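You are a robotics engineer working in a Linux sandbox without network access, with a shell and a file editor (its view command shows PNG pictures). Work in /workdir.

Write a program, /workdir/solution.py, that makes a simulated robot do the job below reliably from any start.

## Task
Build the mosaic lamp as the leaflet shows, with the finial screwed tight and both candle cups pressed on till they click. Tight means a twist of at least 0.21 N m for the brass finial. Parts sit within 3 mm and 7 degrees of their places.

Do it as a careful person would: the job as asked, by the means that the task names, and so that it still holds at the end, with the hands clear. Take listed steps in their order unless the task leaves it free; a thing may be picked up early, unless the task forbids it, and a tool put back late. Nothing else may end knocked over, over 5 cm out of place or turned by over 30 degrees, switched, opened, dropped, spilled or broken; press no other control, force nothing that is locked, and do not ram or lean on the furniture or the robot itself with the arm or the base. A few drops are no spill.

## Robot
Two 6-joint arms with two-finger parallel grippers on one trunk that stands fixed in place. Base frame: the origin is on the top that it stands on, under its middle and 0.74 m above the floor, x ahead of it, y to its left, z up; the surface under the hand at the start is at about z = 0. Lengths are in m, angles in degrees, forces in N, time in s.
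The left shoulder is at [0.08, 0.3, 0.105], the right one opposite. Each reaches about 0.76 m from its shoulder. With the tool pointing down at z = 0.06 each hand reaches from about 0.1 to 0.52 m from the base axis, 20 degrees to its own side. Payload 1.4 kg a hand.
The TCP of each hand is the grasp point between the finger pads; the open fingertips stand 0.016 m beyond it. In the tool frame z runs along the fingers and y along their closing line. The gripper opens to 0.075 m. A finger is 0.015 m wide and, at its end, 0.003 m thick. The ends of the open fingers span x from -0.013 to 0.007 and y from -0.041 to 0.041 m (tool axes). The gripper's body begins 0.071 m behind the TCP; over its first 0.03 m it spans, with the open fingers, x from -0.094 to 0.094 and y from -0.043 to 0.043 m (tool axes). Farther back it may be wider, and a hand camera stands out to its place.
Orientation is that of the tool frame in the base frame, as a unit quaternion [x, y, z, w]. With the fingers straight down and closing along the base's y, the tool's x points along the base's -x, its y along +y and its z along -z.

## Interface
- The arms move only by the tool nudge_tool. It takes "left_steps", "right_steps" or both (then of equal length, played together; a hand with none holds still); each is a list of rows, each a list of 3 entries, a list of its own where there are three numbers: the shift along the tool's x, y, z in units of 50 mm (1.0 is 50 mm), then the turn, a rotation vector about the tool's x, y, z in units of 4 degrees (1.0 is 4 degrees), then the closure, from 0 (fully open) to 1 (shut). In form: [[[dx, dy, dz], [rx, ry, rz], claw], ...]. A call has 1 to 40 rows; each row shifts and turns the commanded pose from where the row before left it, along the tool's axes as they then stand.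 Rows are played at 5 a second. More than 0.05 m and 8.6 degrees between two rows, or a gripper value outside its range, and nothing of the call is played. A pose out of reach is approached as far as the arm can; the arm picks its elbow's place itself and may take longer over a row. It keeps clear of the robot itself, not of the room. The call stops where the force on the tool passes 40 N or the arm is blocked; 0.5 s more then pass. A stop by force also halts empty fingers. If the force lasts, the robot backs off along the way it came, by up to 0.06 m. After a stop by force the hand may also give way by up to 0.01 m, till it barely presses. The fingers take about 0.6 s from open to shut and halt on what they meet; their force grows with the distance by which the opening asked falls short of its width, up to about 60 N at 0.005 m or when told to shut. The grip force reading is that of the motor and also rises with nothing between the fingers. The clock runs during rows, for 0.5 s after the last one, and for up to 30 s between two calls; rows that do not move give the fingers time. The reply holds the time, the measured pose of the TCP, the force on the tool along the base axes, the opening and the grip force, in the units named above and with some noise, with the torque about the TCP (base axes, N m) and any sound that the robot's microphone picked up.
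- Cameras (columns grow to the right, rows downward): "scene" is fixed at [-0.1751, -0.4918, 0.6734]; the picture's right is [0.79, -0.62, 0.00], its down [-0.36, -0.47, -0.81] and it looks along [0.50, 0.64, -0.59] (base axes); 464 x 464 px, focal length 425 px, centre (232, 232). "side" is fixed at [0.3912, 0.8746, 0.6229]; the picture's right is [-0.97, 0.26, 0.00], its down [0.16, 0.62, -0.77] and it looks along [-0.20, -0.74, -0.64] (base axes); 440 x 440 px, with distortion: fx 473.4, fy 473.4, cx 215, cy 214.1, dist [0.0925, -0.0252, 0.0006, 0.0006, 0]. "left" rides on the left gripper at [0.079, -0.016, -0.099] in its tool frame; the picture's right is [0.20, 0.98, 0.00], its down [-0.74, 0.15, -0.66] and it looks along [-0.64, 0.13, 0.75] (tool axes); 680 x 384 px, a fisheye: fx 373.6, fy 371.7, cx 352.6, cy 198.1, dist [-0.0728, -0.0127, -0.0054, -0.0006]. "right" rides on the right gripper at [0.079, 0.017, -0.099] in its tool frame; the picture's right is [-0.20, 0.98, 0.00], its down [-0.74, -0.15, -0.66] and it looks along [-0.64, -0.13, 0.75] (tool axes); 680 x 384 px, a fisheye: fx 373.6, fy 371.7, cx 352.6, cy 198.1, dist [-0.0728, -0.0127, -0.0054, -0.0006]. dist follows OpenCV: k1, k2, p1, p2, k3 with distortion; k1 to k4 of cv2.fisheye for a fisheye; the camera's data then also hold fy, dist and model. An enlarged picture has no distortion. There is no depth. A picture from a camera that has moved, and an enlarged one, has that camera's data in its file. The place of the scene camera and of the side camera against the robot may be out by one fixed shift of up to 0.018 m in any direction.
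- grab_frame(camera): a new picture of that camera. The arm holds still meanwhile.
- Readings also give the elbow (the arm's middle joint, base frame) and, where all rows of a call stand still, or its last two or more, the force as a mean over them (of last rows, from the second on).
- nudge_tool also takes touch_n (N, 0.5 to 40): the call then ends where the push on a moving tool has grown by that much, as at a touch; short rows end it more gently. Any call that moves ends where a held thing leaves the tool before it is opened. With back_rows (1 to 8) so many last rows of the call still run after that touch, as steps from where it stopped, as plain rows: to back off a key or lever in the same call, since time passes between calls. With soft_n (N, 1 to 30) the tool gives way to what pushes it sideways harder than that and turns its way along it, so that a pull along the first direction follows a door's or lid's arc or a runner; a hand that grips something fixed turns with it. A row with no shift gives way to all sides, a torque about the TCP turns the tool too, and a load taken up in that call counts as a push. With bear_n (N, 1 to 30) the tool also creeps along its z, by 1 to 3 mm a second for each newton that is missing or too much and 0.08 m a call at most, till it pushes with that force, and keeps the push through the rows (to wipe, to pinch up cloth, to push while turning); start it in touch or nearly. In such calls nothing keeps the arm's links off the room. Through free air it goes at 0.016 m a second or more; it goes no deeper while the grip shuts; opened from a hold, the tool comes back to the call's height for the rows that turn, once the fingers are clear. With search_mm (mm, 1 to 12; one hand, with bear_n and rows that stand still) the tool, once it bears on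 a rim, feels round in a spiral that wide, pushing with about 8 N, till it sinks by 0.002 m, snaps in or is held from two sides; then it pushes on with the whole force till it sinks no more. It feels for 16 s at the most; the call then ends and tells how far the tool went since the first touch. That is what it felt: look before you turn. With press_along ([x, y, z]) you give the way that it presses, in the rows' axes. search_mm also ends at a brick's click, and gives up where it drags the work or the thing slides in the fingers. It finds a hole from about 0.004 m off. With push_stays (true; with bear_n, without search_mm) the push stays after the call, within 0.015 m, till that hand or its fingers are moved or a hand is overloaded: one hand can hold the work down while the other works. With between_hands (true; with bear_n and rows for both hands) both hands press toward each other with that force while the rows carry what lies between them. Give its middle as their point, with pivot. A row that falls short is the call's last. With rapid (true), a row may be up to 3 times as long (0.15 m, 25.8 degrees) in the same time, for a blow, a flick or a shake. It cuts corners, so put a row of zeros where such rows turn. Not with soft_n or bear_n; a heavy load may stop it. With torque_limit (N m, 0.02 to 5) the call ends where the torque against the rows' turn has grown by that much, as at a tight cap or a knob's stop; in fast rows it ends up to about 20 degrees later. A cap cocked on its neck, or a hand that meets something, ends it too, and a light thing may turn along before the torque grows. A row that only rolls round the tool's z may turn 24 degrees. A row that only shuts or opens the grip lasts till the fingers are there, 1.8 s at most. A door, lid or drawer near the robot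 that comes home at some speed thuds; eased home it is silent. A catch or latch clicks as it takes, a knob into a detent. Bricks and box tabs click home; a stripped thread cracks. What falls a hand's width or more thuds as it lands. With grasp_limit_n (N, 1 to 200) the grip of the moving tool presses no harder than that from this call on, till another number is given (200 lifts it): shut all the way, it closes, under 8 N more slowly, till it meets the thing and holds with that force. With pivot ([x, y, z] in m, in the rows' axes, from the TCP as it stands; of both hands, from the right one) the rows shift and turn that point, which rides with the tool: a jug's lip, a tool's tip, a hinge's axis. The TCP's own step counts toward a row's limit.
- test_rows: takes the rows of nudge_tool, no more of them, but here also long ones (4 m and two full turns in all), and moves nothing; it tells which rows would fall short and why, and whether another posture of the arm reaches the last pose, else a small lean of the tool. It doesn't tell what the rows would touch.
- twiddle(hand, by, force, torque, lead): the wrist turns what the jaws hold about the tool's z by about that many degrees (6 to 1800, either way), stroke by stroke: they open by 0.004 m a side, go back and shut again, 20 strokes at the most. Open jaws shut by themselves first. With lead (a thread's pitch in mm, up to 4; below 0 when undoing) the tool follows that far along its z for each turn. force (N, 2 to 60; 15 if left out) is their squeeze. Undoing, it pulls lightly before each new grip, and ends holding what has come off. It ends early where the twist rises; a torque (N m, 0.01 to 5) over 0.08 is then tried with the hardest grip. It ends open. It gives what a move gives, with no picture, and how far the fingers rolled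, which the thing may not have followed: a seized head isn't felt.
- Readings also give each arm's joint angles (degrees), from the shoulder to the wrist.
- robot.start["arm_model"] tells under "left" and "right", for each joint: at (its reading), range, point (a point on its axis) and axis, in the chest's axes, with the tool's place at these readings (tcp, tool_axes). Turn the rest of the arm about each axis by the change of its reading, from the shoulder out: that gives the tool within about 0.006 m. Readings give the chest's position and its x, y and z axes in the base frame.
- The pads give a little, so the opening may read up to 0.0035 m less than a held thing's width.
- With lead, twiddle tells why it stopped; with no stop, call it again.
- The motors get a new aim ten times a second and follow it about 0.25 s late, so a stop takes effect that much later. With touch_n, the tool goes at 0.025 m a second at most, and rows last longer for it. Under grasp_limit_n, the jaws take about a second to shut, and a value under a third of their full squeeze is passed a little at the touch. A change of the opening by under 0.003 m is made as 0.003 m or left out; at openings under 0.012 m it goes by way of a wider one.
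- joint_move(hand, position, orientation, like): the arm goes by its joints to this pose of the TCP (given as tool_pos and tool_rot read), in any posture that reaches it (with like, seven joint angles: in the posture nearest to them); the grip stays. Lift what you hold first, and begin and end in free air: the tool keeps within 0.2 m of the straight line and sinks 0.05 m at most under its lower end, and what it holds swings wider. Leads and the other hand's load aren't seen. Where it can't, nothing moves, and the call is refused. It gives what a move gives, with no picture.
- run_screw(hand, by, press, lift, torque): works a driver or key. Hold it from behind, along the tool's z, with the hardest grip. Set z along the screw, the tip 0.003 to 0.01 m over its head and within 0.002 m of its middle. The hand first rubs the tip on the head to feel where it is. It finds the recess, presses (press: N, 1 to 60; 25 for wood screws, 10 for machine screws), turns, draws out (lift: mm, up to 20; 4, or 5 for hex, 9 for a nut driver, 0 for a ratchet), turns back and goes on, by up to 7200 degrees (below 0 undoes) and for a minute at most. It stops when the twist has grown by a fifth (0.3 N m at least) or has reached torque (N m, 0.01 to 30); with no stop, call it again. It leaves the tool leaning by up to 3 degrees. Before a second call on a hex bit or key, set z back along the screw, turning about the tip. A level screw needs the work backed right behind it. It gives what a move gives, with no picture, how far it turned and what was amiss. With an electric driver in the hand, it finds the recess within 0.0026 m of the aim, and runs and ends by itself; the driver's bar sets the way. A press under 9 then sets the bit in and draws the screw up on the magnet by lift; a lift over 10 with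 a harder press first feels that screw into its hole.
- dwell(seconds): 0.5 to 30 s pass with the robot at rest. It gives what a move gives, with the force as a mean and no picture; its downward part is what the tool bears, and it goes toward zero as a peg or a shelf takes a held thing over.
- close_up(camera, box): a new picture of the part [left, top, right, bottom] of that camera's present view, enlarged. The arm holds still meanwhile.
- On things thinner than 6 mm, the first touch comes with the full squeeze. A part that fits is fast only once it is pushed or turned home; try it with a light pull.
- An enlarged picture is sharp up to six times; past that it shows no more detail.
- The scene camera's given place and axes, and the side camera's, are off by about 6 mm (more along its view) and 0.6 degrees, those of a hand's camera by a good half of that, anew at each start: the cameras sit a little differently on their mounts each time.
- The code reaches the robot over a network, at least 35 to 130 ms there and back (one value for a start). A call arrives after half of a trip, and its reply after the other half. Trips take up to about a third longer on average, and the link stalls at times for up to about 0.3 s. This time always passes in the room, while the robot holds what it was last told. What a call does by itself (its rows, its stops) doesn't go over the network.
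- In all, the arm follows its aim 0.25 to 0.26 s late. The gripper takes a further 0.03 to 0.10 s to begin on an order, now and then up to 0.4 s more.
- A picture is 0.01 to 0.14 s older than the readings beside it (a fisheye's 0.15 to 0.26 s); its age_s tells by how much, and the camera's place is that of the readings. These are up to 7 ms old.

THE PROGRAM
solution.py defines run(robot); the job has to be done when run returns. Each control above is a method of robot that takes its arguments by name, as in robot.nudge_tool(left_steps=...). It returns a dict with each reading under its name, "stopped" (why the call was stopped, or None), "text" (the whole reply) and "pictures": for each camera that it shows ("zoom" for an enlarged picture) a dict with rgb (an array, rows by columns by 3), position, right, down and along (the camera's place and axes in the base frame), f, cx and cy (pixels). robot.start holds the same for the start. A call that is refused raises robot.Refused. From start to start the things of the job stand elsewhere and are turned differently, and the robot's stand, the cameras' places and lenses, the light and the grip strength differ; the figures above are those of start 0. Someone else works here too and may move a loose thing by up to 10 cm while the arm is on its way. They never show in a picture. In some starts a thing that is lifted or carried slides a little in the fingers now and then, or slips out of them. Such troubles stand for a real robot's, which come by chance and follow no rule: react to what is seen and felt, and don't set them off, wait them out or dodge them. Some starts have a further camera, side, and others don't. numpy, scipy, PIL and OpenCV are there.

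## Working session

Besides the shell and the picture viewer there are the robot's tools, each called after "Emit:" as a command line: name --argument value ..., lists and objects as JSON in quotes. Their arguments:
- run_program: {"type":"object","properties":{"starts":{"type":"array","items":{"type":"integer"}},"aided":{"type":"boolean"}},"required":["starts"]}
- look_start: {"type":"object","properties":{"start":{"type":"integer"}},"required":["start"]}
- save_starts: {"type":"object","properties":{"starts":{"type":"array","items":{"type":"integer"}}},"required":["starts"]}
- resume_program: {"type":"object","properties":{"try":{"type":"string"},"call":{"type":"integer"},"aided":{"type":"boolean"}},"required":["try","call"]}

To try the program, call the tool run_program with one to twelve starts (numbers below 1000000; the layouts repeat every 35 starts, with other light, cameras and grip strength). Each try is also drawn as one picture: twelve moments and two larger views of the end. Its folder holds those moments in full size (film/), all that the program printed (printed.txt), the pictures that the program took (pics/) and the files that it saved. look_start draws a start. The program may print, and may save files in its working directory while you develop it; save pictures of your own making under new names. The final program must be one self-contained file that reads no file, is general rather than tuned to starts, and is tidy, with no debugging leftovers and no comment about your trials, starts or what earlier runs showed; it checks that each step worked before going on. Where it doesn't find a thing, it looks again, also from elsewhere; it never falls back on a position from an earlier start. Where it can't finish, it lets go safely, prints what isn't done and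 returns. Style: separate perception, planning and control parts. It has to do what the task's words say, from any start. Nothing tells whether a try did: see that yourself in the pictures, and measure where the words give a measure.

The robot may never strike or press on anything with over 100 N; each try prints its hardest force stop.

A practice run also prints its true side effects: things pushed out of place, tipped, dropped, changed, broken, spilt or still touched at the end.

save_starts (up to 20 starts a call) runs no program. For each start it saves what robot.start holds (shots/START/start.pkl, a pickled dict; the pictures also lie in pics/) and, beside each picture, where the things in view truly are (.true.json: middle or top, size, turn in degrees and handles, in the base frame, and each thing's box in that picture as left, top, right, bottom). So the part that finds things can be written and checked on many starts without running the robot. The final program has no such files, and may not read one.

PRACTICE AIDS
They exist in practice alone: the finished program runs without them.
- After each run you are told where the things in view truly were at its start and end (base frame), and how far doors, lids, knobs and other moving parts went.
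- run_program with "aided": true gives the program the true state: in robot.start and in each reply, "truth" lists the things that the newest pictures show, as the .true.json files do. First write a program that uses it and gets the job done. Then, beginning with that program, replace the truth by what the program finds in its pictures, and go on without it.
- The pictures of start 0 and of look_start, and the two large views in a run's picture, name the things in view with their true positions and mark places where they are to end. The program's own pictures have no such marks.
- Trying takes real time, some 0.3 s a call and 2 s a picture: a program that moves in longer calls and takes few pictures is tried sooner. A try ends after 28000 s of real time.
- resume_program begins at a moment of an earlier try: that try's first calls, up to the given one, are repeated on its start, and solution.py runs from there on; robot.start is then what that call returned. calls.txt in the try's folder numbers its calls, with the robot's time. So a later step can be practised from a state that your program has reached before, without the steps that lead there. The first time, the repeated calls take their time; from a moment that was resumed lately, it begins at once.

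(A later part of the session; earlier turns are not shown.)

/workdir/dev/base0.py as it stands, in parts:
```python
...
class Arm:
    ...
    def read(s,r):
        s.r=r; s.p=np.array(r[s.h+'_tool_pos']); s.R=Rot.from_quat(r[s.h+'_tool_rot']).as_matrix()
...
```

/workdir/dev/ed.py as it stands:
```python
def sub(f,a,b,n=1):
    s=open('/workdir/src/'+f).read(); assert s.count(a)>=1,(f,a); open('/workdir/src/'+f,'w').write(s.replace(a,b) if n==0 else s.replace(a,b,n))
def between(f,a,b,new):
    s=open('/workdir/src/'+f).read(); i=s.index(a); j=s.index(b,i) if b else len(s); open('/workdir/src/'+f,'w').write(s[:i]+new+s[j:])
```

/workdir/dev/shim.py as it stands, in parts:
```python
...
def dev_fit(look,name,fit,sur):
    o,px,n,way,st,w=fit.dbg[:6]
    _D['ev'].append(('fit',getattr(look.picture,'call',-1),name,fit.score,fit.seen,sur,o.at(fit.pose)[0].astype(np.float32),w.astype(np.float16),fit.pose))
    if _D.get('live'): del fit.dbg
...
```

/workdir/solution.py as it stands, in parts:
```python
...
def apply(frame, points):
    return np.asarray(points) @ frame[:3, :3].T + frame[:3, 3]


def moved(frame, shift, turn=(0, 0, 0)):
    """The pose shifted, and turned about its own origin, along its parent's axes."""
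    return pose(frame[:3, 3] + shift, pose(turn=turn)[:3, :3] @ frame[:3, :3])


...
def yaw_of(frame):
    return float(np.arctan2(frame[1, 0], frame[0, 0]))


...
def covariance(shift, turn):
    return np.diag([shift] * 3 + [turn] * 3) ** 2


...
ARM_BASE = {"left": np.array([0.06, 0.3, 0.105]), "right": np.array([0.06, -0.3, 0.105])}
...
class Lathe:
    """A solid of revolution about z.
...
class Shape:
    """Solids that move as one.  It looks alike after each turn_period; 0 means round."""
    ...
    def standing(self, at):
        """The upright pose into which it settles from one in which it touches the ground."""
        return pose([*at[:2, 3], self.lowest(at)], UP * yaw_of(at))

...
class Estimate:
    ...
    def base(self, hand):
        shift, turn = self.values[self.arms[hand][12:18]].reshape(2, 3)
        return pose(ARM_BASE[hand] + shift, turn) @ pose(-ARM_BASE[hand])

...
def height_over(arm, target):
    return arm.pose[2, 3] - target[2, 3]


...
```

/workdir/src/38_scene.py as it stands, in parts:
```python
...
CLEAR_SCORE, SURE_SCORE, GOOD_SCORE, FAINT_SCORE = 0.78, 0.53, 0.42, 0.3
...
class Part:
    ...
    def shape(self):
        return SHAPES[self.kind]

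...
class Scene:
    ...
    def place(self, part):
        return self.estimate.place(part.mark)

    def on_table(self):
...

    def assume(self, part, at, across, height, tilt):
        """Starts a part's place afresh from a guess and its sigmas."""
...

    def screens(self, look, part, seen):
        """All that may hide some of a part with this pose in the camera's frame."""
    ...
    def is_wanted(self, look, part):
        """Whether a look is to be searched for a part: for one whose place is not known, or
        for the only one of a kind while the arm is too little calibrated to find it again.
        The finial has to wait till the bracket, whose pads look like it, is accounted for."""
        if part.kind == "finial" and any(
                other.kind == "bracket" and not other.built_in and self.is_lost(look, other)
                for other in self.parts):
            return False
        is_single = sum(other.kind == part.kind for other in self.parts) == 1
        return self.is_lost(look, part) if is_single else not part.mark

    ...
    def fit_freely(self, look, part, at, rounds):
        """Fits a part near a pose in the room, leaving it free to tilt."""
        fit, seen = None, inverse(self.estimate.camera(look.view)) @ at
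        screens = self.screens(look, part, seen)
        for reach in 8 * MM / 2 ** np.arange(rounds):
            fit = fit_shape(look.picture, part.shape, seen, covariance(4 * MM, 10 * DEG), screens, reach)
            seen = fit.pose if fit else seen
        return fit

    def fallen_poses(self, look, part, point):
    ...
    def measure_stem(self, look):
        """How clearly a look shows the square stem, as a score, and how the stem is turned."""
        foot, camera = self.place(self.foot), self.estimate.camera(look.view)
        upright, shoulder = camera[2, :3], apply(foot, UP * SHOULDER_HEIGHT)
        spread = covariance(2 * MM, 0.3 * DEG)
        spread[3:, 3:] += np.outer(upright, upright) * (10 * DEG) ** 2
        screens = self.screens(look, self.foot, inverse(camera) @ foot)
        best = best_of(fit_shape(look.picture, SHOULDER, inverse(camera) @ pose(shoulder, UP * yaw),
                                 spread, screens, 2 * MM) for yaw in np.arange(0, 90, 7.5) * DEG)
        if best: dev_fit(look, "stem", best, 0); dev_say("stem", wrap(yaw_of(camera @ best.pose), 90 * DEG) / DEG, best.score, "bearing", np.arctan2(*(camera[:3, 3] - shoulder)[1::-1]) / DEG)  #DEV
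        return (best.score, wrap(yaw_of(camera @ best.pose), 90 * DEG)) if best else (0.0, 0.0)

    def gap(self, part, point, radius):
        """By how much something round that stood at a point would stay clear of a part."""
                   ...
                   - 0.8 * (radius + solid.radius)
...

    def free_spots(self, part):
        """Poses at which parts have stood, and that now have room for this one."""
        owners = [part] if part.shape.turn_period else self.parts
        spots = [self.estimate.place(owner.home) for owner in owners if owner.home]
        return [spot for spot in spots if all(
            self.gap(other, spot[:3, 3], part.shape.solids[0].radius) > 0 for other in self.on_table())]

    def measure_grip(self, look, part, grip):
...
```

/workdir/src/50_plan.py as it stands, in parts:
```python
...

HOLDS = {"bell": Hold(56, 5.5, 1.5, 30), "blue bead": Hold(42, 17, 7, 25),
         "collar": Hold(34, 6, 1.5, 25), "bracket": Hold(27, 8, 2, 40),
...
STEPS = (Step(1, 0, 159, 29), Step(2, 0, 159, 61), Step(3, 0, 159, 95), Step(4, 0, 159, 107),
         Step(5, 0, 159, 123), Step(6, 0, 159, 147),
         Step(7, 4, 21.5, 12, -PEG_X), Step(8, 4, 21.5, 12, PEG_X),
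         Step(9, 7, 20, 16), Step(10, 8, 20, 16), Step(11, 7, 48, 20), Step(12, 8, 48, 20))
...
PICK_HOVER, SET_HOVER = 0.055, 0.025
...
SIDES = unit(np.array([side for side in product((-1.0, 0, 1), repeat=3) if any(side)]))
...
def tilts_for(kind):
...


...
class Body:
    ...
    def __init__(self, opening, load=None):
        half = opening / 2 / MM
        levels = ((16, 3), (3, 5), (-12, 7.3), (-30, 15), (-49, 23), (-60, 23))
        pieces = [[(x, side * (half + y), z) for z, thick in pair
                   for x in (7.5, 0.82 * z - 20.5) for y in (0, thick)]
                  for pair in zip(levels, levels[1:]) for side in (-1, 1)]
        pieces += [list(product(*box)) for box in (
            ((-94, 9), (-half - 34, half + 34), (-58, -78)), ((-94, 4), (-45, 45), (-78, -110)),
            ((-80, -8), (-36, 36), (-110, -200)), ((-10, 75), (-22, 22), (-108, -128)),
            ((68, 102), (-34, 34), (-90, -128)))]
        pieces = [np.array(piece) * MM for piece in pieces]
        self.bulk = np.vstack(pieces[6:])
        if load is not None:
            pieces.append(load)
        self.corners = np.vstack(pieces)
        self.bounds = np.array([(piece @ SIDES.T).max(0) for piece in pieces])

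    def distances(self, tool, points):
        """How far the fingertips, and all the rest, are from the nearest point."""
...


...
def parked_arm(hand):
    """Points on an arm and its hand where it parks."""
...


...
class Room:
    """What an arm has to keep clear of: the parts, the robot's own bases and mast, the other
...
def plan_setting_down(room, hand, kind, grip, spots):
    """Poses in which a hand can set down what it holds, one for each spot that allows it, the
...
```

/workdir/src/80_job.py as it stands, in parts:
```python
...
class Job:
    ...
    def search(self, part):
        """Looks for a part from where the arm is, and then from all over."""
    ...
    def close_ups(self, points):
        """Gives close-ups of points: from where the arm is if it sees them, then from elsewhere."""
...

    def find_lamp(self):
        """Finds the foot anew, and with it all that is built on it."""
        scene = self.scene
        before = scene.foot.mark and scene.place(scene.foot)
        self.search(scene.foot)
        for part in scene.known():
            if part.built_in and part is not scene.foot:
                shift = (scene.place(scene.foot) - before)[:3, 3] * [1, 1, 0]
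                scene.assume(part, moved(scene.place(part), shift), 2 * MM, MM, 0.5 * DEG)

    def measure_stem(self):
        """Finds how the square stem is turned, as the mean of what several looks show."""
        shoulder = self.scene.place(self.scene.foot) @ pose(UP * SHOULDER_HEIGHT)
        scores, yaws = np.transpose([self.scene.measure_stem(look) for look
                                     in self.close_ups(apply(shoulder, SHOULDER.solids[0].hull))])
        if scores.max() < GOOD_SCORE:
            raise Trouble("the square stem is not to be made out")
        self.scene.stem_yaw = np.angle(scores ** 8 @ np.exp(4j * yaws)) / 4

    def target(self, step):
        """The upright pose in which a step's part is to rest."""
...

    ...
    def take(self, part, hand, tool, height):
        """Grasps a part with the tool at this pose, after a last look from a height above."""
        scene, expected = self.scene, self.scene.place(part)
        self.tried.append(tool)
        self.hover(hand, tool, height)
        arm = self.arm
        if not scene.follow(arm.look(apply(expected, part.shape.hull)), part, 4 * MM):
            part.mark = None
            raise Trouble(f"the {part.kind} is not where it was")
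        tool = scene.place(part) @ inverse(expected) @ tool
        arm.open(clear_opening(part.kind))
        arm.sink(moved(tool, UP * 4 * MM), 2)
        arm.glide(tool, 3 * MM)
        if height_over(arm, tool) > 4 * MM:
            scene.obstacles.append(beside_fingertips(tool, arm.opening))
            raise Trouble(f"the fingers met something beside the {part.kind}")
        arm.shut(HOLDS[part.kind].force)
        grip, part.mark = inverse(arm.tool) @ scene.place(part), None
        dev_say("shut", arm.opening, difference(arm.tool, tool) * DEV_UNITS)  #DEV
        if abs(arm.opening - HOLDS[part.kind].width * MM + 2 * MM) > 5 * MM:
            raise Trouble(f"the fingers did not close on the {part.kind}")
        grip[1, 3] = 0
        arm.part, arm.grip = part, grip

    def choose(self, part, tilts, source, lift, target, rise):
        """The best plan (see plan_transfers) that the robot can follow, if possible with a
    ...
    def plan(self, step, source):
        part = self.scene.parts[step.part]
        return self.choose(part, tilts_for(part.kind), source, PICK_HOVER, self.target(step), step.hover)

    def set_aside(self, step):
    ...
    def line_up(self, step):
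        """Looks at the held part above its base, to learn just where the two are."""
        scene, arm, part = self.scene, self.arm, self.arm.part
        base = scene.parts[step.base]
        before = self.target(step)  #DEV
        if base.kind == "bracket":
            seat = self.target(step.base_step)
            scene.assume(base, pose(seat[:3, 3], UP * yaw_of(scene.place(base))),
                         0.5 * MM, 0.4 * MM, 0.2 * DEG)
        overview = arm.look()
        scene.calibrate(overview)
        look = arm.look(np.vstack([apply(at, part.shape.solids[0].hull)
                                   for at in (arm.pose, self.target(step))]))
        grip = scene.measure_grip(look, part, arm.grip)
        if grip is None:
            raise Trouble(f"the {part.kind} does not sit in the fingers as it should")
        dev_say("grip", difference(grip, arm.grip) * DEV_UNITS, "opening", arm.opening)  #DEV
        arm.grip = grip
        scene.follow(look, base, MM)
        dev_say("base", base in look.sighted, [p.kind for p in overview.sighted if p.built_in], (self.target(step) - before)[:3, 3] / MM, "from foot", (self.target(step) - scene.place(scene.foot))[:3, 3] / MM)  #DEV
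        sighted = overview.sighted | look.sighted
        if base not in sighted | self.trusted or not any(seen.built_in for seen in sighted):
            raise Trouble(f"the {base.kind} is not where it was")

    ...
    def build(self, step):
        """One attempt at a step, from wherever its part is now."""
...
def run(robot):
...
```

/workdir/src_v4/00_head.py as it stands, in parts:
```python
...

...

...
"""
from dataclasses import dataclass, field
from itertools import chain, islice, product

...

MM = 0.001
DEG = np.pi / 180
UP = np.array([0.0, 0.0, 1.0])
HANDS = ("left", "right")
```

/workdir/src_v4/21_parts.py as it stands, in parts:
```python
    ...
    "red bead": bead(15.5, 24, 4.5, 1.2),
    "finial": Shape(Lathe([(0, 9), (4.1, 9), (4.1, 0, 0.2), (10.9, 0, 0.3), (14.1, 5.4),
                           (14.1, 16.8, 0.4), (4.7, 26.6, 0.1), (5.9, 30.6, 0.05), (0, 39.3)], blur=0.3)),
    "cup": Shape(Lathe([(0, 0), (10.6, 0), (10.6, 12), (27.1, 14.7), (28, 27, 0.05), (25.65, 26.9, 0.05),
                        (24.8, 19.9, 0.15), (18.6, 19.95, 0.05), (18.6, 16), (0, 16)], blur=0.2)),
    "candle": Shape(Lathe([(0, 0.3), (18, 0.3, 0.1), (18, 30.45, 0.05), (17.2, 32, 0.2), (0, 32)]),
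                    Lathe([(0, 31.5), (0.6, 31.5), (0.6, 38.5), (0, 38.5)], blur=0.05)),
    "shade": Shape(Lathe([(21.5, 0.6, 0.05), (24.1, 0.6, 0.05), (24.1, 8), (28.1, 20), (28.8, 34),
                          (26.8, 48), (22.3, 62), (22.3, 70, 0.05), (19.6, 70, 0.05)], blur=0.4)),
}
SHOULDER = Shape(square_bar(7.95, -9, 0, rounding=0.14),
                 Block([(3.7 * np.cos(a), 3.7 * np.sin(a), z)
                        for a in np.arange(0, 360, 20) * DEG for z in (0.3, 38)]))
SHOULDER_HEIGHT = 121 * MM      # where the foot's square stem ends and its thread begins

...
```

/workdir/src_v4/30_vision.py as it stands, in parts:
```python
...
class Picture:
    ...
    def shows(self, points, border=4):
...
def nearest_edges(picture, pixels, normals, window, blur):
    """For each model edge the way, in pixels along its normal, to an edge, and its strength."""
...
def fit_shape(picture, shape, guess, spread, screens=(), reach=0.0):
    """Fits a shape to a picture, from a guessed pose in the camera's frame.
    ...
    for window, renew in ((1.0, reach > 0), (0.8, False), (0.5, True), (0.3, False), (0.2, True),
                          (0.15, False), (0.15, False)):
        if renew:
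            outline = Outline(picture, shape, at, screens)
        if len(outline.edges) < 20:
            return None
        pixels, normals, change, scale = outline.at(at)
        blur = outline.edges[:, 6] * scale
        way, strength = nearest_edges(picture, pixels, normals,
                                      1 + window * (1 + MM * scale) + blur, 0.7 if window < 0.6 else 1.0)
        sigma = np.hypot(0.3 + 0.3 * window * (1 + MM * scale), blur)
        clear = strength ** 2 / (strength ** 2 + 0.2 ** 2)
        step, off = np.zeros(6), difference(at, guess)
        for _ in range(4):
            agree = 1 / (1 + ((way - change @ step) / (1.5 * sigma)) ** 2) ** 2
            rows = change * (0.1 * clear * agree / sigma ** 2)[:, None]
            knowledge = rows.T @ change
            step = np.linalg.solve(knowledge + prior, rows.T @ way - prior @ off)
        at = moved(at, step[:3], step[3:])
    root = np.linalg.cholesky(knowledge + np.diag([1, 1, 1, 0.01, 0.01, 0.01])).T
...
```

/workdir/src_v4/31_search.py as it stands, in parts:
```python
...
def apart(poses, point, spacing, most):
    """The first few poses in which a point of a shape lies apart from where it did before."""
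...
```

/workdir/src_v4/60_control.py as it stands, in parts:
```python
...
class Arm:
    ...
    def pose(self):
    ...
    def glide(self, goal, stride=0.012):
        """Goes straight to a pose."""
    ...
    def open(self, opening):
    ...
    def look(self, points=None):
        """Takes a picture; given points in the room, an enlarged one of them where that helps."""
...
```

```bash
cd /workdir && grep -nv "#DEV" src/*.py | awk -F: '{l=$0; sub(/^[^:]*:[^:]*:/,"",l); if(length(l)>100) print $1":"$2":"l}'; grep -h "] shut" runs/01[5-9]*/say.txt | sed 's/.*\[ *//; s/\]//' | awk '{printf "%d\n", ($3<0?$3-0.5:$3+0.5)}' | sort -n | uniq -c | tr '\n' ' '
```

```text
src/21_parts.py:23:PAD = [(0, 0), (13, 0), (13, 12, 0.05), (3.7, 12, 0.2), (3.7, 20, 0.1), (2.4, 21.5, 0.05), (0, 21.5)]
src/21_parts.py:30:    "bell": Shape(Lathe([(6.35, 0), (28, 0), (28, 9, 0.05), (24.5, 13.2), (20.4, 20.8), (14.8, 27.4),
src/21_parts.py:33:    "collar": Shape(Lathe([(6.35, 1.5, 0.05), (7.85, 0, 0.05), (14, 0), (17, 2, 0.05), (17, 10, 0.05),
src/21_parts.py:41:                           (14.1, 16.8, 0.4), (4.7, 26.6, 0.1), (5.9, 30.6, 0.05), (0, 39.3)], blur=0.3)),
src/21_parts.py:42:    "cup": Shape(Lathe([(0, 0), (10.6, 0), (10.6, 12), (27.1, 14.7), (28, 27, 0.05), (25.65, 26.9, 0.05),
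src/30_vision.py:164:                                      1 + window * (1 + MM * scale) + blur, 0.7 if window < 0.6 else 1.0)
src/31_search.py:44:    for spot, stance in product(spots[picture.shows(apply(back, spots + core.middle), -20)], stances):
src/31_search.py:46:        coloured = cv2.remap(mask, pixels.astype(np.float32), None, cv2.INTER_NEAREST).mean(1) > share
src/38_scene.py:153:        fit = fit_shape(look.picture, part.shape, seen, spread, self.screens(look, part, seen), reach)
src/38_scene.py:180:            self.assume(part, pose([*at[:2, 3], part.floor], UP * yaw_of(at)), 0.05, height, 0.1 * DEG)
src/38_scene.py:197:        return [apply(at, shape.middle) for at in apart(vacant, shape.middle, 1.6 * shape.radius, 3)]
src/38_scene.py:204:            fit = fit_shape(look.picture, part.shape, seen, covariance(4 * MM, 10 * DEG), screens, reach)
src/38_scene.py:268:            self.gap(other, spot[:3, 3], part.shape.solids[0].radius) > 0 for other in self.on_table())]
src/50_plan.py:124:        local = local[((local > self.corners.min(0) - 0.04) & (local < self.corners.max(0) + 0.04)).all(1)]
src/50_plan.py:176:        left, right = (apply(self.estimate.base(hand), ARM_BASE[hand]) * [1, 1, 0] for hand in HANDS)
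src/50_plan.py:183:        self.points = {hand: KDTree(np.vstack(posts + parts + scene.obstacles + [parked_arm(other)]))
src/60_control.py:125:        dense = np.vstack([np.linspace(a, b, 20) for a, b in zip([self.aim] + waypoints, waypoints)])
src/80_job.py:113:        """Makes out how a part stands or lies, from several sides, where a look seems to show it."""
src/80_job.py:214:        return self.choose(part, tilts_for(part.kind), source, PICK_HOVER, self.target(step), step.hover)
src/80_job.py:219:        spots = plan_setting_down(Room(scene), arm.hand, part.kind, arm.grip, scene.free_spots(part))
src/80_job.py:222:        spot = next((spot for spot in spots if self.plan(step, part.shape.standing(spot))), spots[0])
src/80_job.py:232:        """Brings a step's part from the table to above its place, by way of a new grip if need be."""
     19 -3      88 -2     229 -1      98 0      28 1       4 2 
```

```bash
cd /workdir && python3 - <<'E'
exec(open('dev/ed.py').read())
sub('21_parts.py',"(3.7, 20, 0.1), (2.4, 21.5, 0.05), (0, 21.5)]","(3.7, 20, 0.1), (2.4, 21.5, 0.05),\n       (0, 21.5)]")
between('21_parts.py','    "bell": Shape(','    "blue bead"','''    "bell": Shape(
        Lathe([(6.35, 0), (28, 0), (28, 9, 0.05), (24.5, 13.2), (20.4, 20.8), (14.8, 27.4),
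               (13, 32, 0.05), (7.85, 32, 0.05), (6.35, 30.5, 0.05)], blur=0.15)),
''')
between('21_parts.py','    "collar": Shape(','    "bracket"','''    "collar": Shape(
        Lathe([(6.35, 1.5, 0.05), (7.85, 0, 0.05), (14, 0), (17, 2, 0.05), (17, 10, 0.05),
               (14, 12), (7.85, 12, 0.05), (6.35, 10.5, 0.05)], blur=0.15)),
''')
between('21_parts.py','    "finial": Shape(','}\nSHOULDER','''    "finial": Shape(
        Lathe([(0, 9), (4.1, 9), (4.1, 0, 0.2), (10.9, 0, 0.3), (14.1, 5.4), (14.1, 16.8, 0.4),
               (4.7, 26.6, 0.1), (5.9, 30.6, 0.05), (0, 39.3)], blur=0.3)),
    "cup": Shape(
        Lathe([(0, 0), (10.6, 0), (10.6, 12), (27.1, 14.7), (28, 27, 0.05), (25.65, 26.9, 0.05),
               (24.8, 19.9, 0.15), (18.6, 19.95, 0.05), (18.6, 16), (0, 16)], blur=0.2)),
    "candle": Shape(
        Lathe([(0, 0.3), (18, 0.3, 0.1), (18, 30.45, 0.05), (17.2, 32, 0.2), (0, 32)]),
        Lathe([(0, 31.5), (0.6, 31.5), (0.6, 38.5), (0, 38.5)], blur=0.05)),
    "shade": Shape(
        Lathe([(21.5, 0.6, 0.05), (24.1, 0.6, 0.05), (24.1, 8), (28.1, 20), (28.8, 34),
               (26.8, 48), (22.3, 62), (22.3, 70, 0.05), (19.6, 70, 0.05)], blur=0.4)),
''')
sub('30_vision.py','''        way, strength = nearest_edges(picture, pixels, normals,
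                                      1 + window * (1 + MM * scale) + blur, 0.7 if window < 0.6 else 1.0)
        sigma = np.hypot(0.3 + 0.3 * window * (1 + MM * scale), blur)
''','''        span = 1 + window * (1 + MM * scale)
        way, strength = nearest_edges(picture, pixels, normals, span + blur,
                                      0.7 if window < 0.6 else 1.0)
        sigma = np.hypot(0.3 * span, blur)
''')
sub('31_search.py','''    for spot, stance in product(spots[picture.shows(apply(back, spots + core.middle), -20)], stances):
''','''    in_view = picture.shows(apply(back, spots + core.middle), -20)
    for spot, stance in product(spots[in_view], stances):
''')
sub('31_search.py','''        coloured = cv2.remap(mask, pixels.astype(np.float32), None, cv2.INTER_NEAREST).mean(1) > share
''','''        hits = cv2.remap(mask, pixels.astype(np.float32), None, cv2.INTER_NEAREST)
        coloured = hits.mean(1) > share
''')
sub('38_scene.py','''        fit = fit_shape(look.picture, part.shape, seen, spread, self.screens(look, part, seen), reach)
        if fit: dev_fit(look, "new " + part.kind, fit, 0)  #DEV
        return fit
''','''        screens = self.screens(look, part, seen)
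        fit = fit_shape(look.picture, part.shape, seen, spread, screens, reach)  #DEV
        if fit: dev_fit(look, "new " + part.kind, fit, 0)  #DEV
        return fit  #DEV
        return fit_shape(look.picture, part.shape, seen, spread, screens, reach)
''')
sub('38_scene.py','''            self.assume(part, pose([*at[:2, 3], part.floor], UP * yaw_of(at)), 0.05, height, 0.1 * DEG)
''','''            upright = pose([*at[:2, 3], part.floor], UP * yaw_of(at))
            self.assume(part, upright, 0.05, height, 0.1 * DEG)
''')
sub('38_scene.py','''        return [apply(at, shape.middle) for at in apart(vacant, shape.middle, 1.6 * shape.radius, 3)]
''','''        return [apply(at, shape.middle)
                for at in apart(vacant, shape.middle, 1.6 * shape.radius, 3)]
''')
sub('38_scene.py','''        screens = self.screens(look, part, seen)
        for reach in 8 * MM / 2 ** np.arange(rounds):
            fit = fit_shape(look.picture, part.shape, seen, covariance(4 * MM, 10 * DEG), screens, reach)
''','''        screens, spread = self.screens(look, part, seen), covariance(4 * MM, 10 * DEG)
        for reach in 8 * MM / 2 ** np.arange(rounds):
            fit = fit_shape(look.picture, part.shape, seen, spread, screens, reach)
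''')
sub('38_scene.py','''        return [spot for spot in spots if all(
            self.gap(other, spot[:3, 3], part.shape.solids[0].radius) > 0 for other in self.on_table())]
''','''        radius = part.shape.solids[0].radius
        return [spot for spot in spots
                if all(self.gap(other, spot[:3, 3], radius) > 0 for other in self.on_table())]
''')
sub('50_plan.py','''        local = local[((local > self.corners.min(0) - 0.04) & (local < self.corners.max(0) + 0.04)).all(1)]
        gaps = ((local @ SIDES.T)[:, None]''','''        near = (abs(local - local.clip(self.corners.min(0), self.corners.max(0))) < 0.04).all(1)
        gaps = ((local[near] @ SIDES.T)[:, None]''')
sub('50_plan.py','''        left, right = (apply(self.estimate.base(hand), ARM_BASE[hand]) * [1, 1, 0] for hand in HANDS)
''','''        left, right = (apply(self.estimate.base(hand), ARM_BASE[hand]) * [1, 1, 0]
                       for hand in HANDS)
''')
sub('50_plan.py','''KDTree(np.vstack(posts + parts + scene.obstacles + [parked_arm(other)]))''','''KDTree(np.vstack([*things, parked_arm(other)]))''')
sub('50_plan.py','''        self.points = {hand: KDTree''','''        things = posts + parts + scene.obstacles
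        self.points = {hand: KDTree''')
sub('60_control.py','''for a, b in zip([self.aim] + waypoints, waypoints)])''','''for a, b in pairwise([self.aim, *waypoints])])''')
sub('50_plan.py','for pair in zip(levels, levels[1:])','for pair in pairwise(levels)')
sub('00_head.py','chain, islice, product','chain, islice, pairwise, product')
sub('80_job.py','"""Makes out how a part stands or lies, from several sides, where a look seems to show it."""','"""Where a look seems to show a part, makes out from several sides how it stands or lies."""')
sub('80_job.py','''        part = self.scene.parts[step.part]
        return self.choose(part, tilts_for(part.kind), source, PICK_HOVER, self.target(step), step.hover)
''','''        part, target = self.scene.parts[step.part], self.target(step)
        return self.choose(part, tilts_for(part.kind), source, PICK_HOVER, target, step.hover)
''')
sub('80_job.py','''        spots = plan_setting_down(Room(scene), arm.hand, part.kind, arm.grip, scene.free_spots(part))
''','''        spots = plan_setting_down(Room(scene), arm.hand, part.kind, arm.grip,
                                  scene.free_spots(part))
''')
sub('80_job.py','next((spot for spot in spots if self.plan(step, part.shape.standing(spot))), spots[0])','next((at for at in spots if self.plan(step, part.shape.standing(at))), spots[0])')
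sub('80_job.py',"to above its place, by way of a new grip if need be.","to above its place, changing grip if need be.")
sub('80_job.py','''        arm.glide(tool, 3 * MM)
        if height_over''','''        arm.glide(tool, 3 * MM)
        if height_over(arm, tool) > 2.5 * MM:
            arm.glide(moved(tool, -UP * 3 * MM), 3 * MM)
        if height_over''')
between('80_job.py','    def find_lamp(self):','    def measure_stem(self):','''    def find_lamp(self):
        """Finds the foot anew, and with it all that is built on it."""
        self.search(self.scene.foot)
        for step in STEPS:
            if self.scene.parts[step.part].built_in:
                self.assume_seated(step, 2 * MM, MM, 0.5 * DEG)

    def assume_seated(self, step, *sigmas):
        """Starts a built-in part's place afresh from that of its base; its turn stays."""
        part = self.scene.parts[step.part]
        seat = pose(self.target(step)[:3, 3], UP * yaw_of(self.scene.place(part)))
        self.scene.assume(part, seat, *sigmas)

''')
sub('80_job.py','''            seat = self.target(step.base_step)
            scene.assume(base, pose(seat[:3, 3], UP * yaw_of(scene.place(base))),
                         0.5 * MM, 0.4 * MM, 0.2 * DEG)
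''','''            self.assume_seated(step.base_step, 0.5 * MM, 0.4 * MM, 0.2 * DEG)
''')
sub('80_job.py','''        scores, yaws = np.transpose([self.scene.measure_stem(look) for look
                                     in self.close_ups(apply(shoulder, SHOULDER.solids[0].hull))])
        if scores.max() < GOOD_SCORE:''','''        looks = self.close_ups(apply(shoulder, SHOULDER.solids[0].hull))
        scores, yaws = np.reshape([self.scene.measure_stem(look) for look in looks], (-1, 2)).T
        if scores.max(initial=0) < GOOD_SCORE:''')
E
python3 - <<'E'
import subprocess,numpy as np
subprocess.run('python3 tools/build.py final',shell=True,cwd='/workdir')
import runpy,glob
new=runpy.run_path('/workdir/solution.py'); old=runpy.run_path('/workdir/runs/019_start149/solution.py')
print([np.array_equal(new['SHAPES'][k].hull,old['SHAPES'][k].hull) and all(np.array_equal(a.rings,b.rings) for a,b in zip(new['SHAPES'][k].solids,old['SHAPES'][k].solids) if hasattr(a,'rings')) for k in new['SHAPES']])
P=np.random.default_rng(0).normal(size=(50,3))*.15; print(new['Body'](.05).distances(np.eye(4),P),old['Body'](.05).distances(np.eye(4),P))
print([i for i,l in enumerate(open('/workdir/solution.py')) if len(l)>101])
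E
cp solution.py /workdir/dev/final_candidate_1.py
```

```text
2238 lines
[True, True, True, True, True, True, True, True, True, True]
(np.float64(0.021277600393761576), np.float64(0.014587431127224458)) (np.float64(0.021277600393761576), np.float64(0.014587431127224458))
[]
```

```bash
cd /workdir && cmp solution.py dev/final_candidate_1.py && python3 -c "import ast,sys; ast.parse(open('solution.py').read()); print('ok')" && wc -l solution.py && grep -n "truth\|open(\|#DEV" solution.py | head
```

```text
ok
2238 solution.py
1620:    def open(self, opening):
1626:        self.open(opening)
1766:        self.arm.open(HOLDS["finial"].width * MM + 0.01)
1983:        arm.open(clear_opening(part.kind))
2103:        self.arm.open(OPEN)
2181:                arm.open(clear_opening(part.kind))
```

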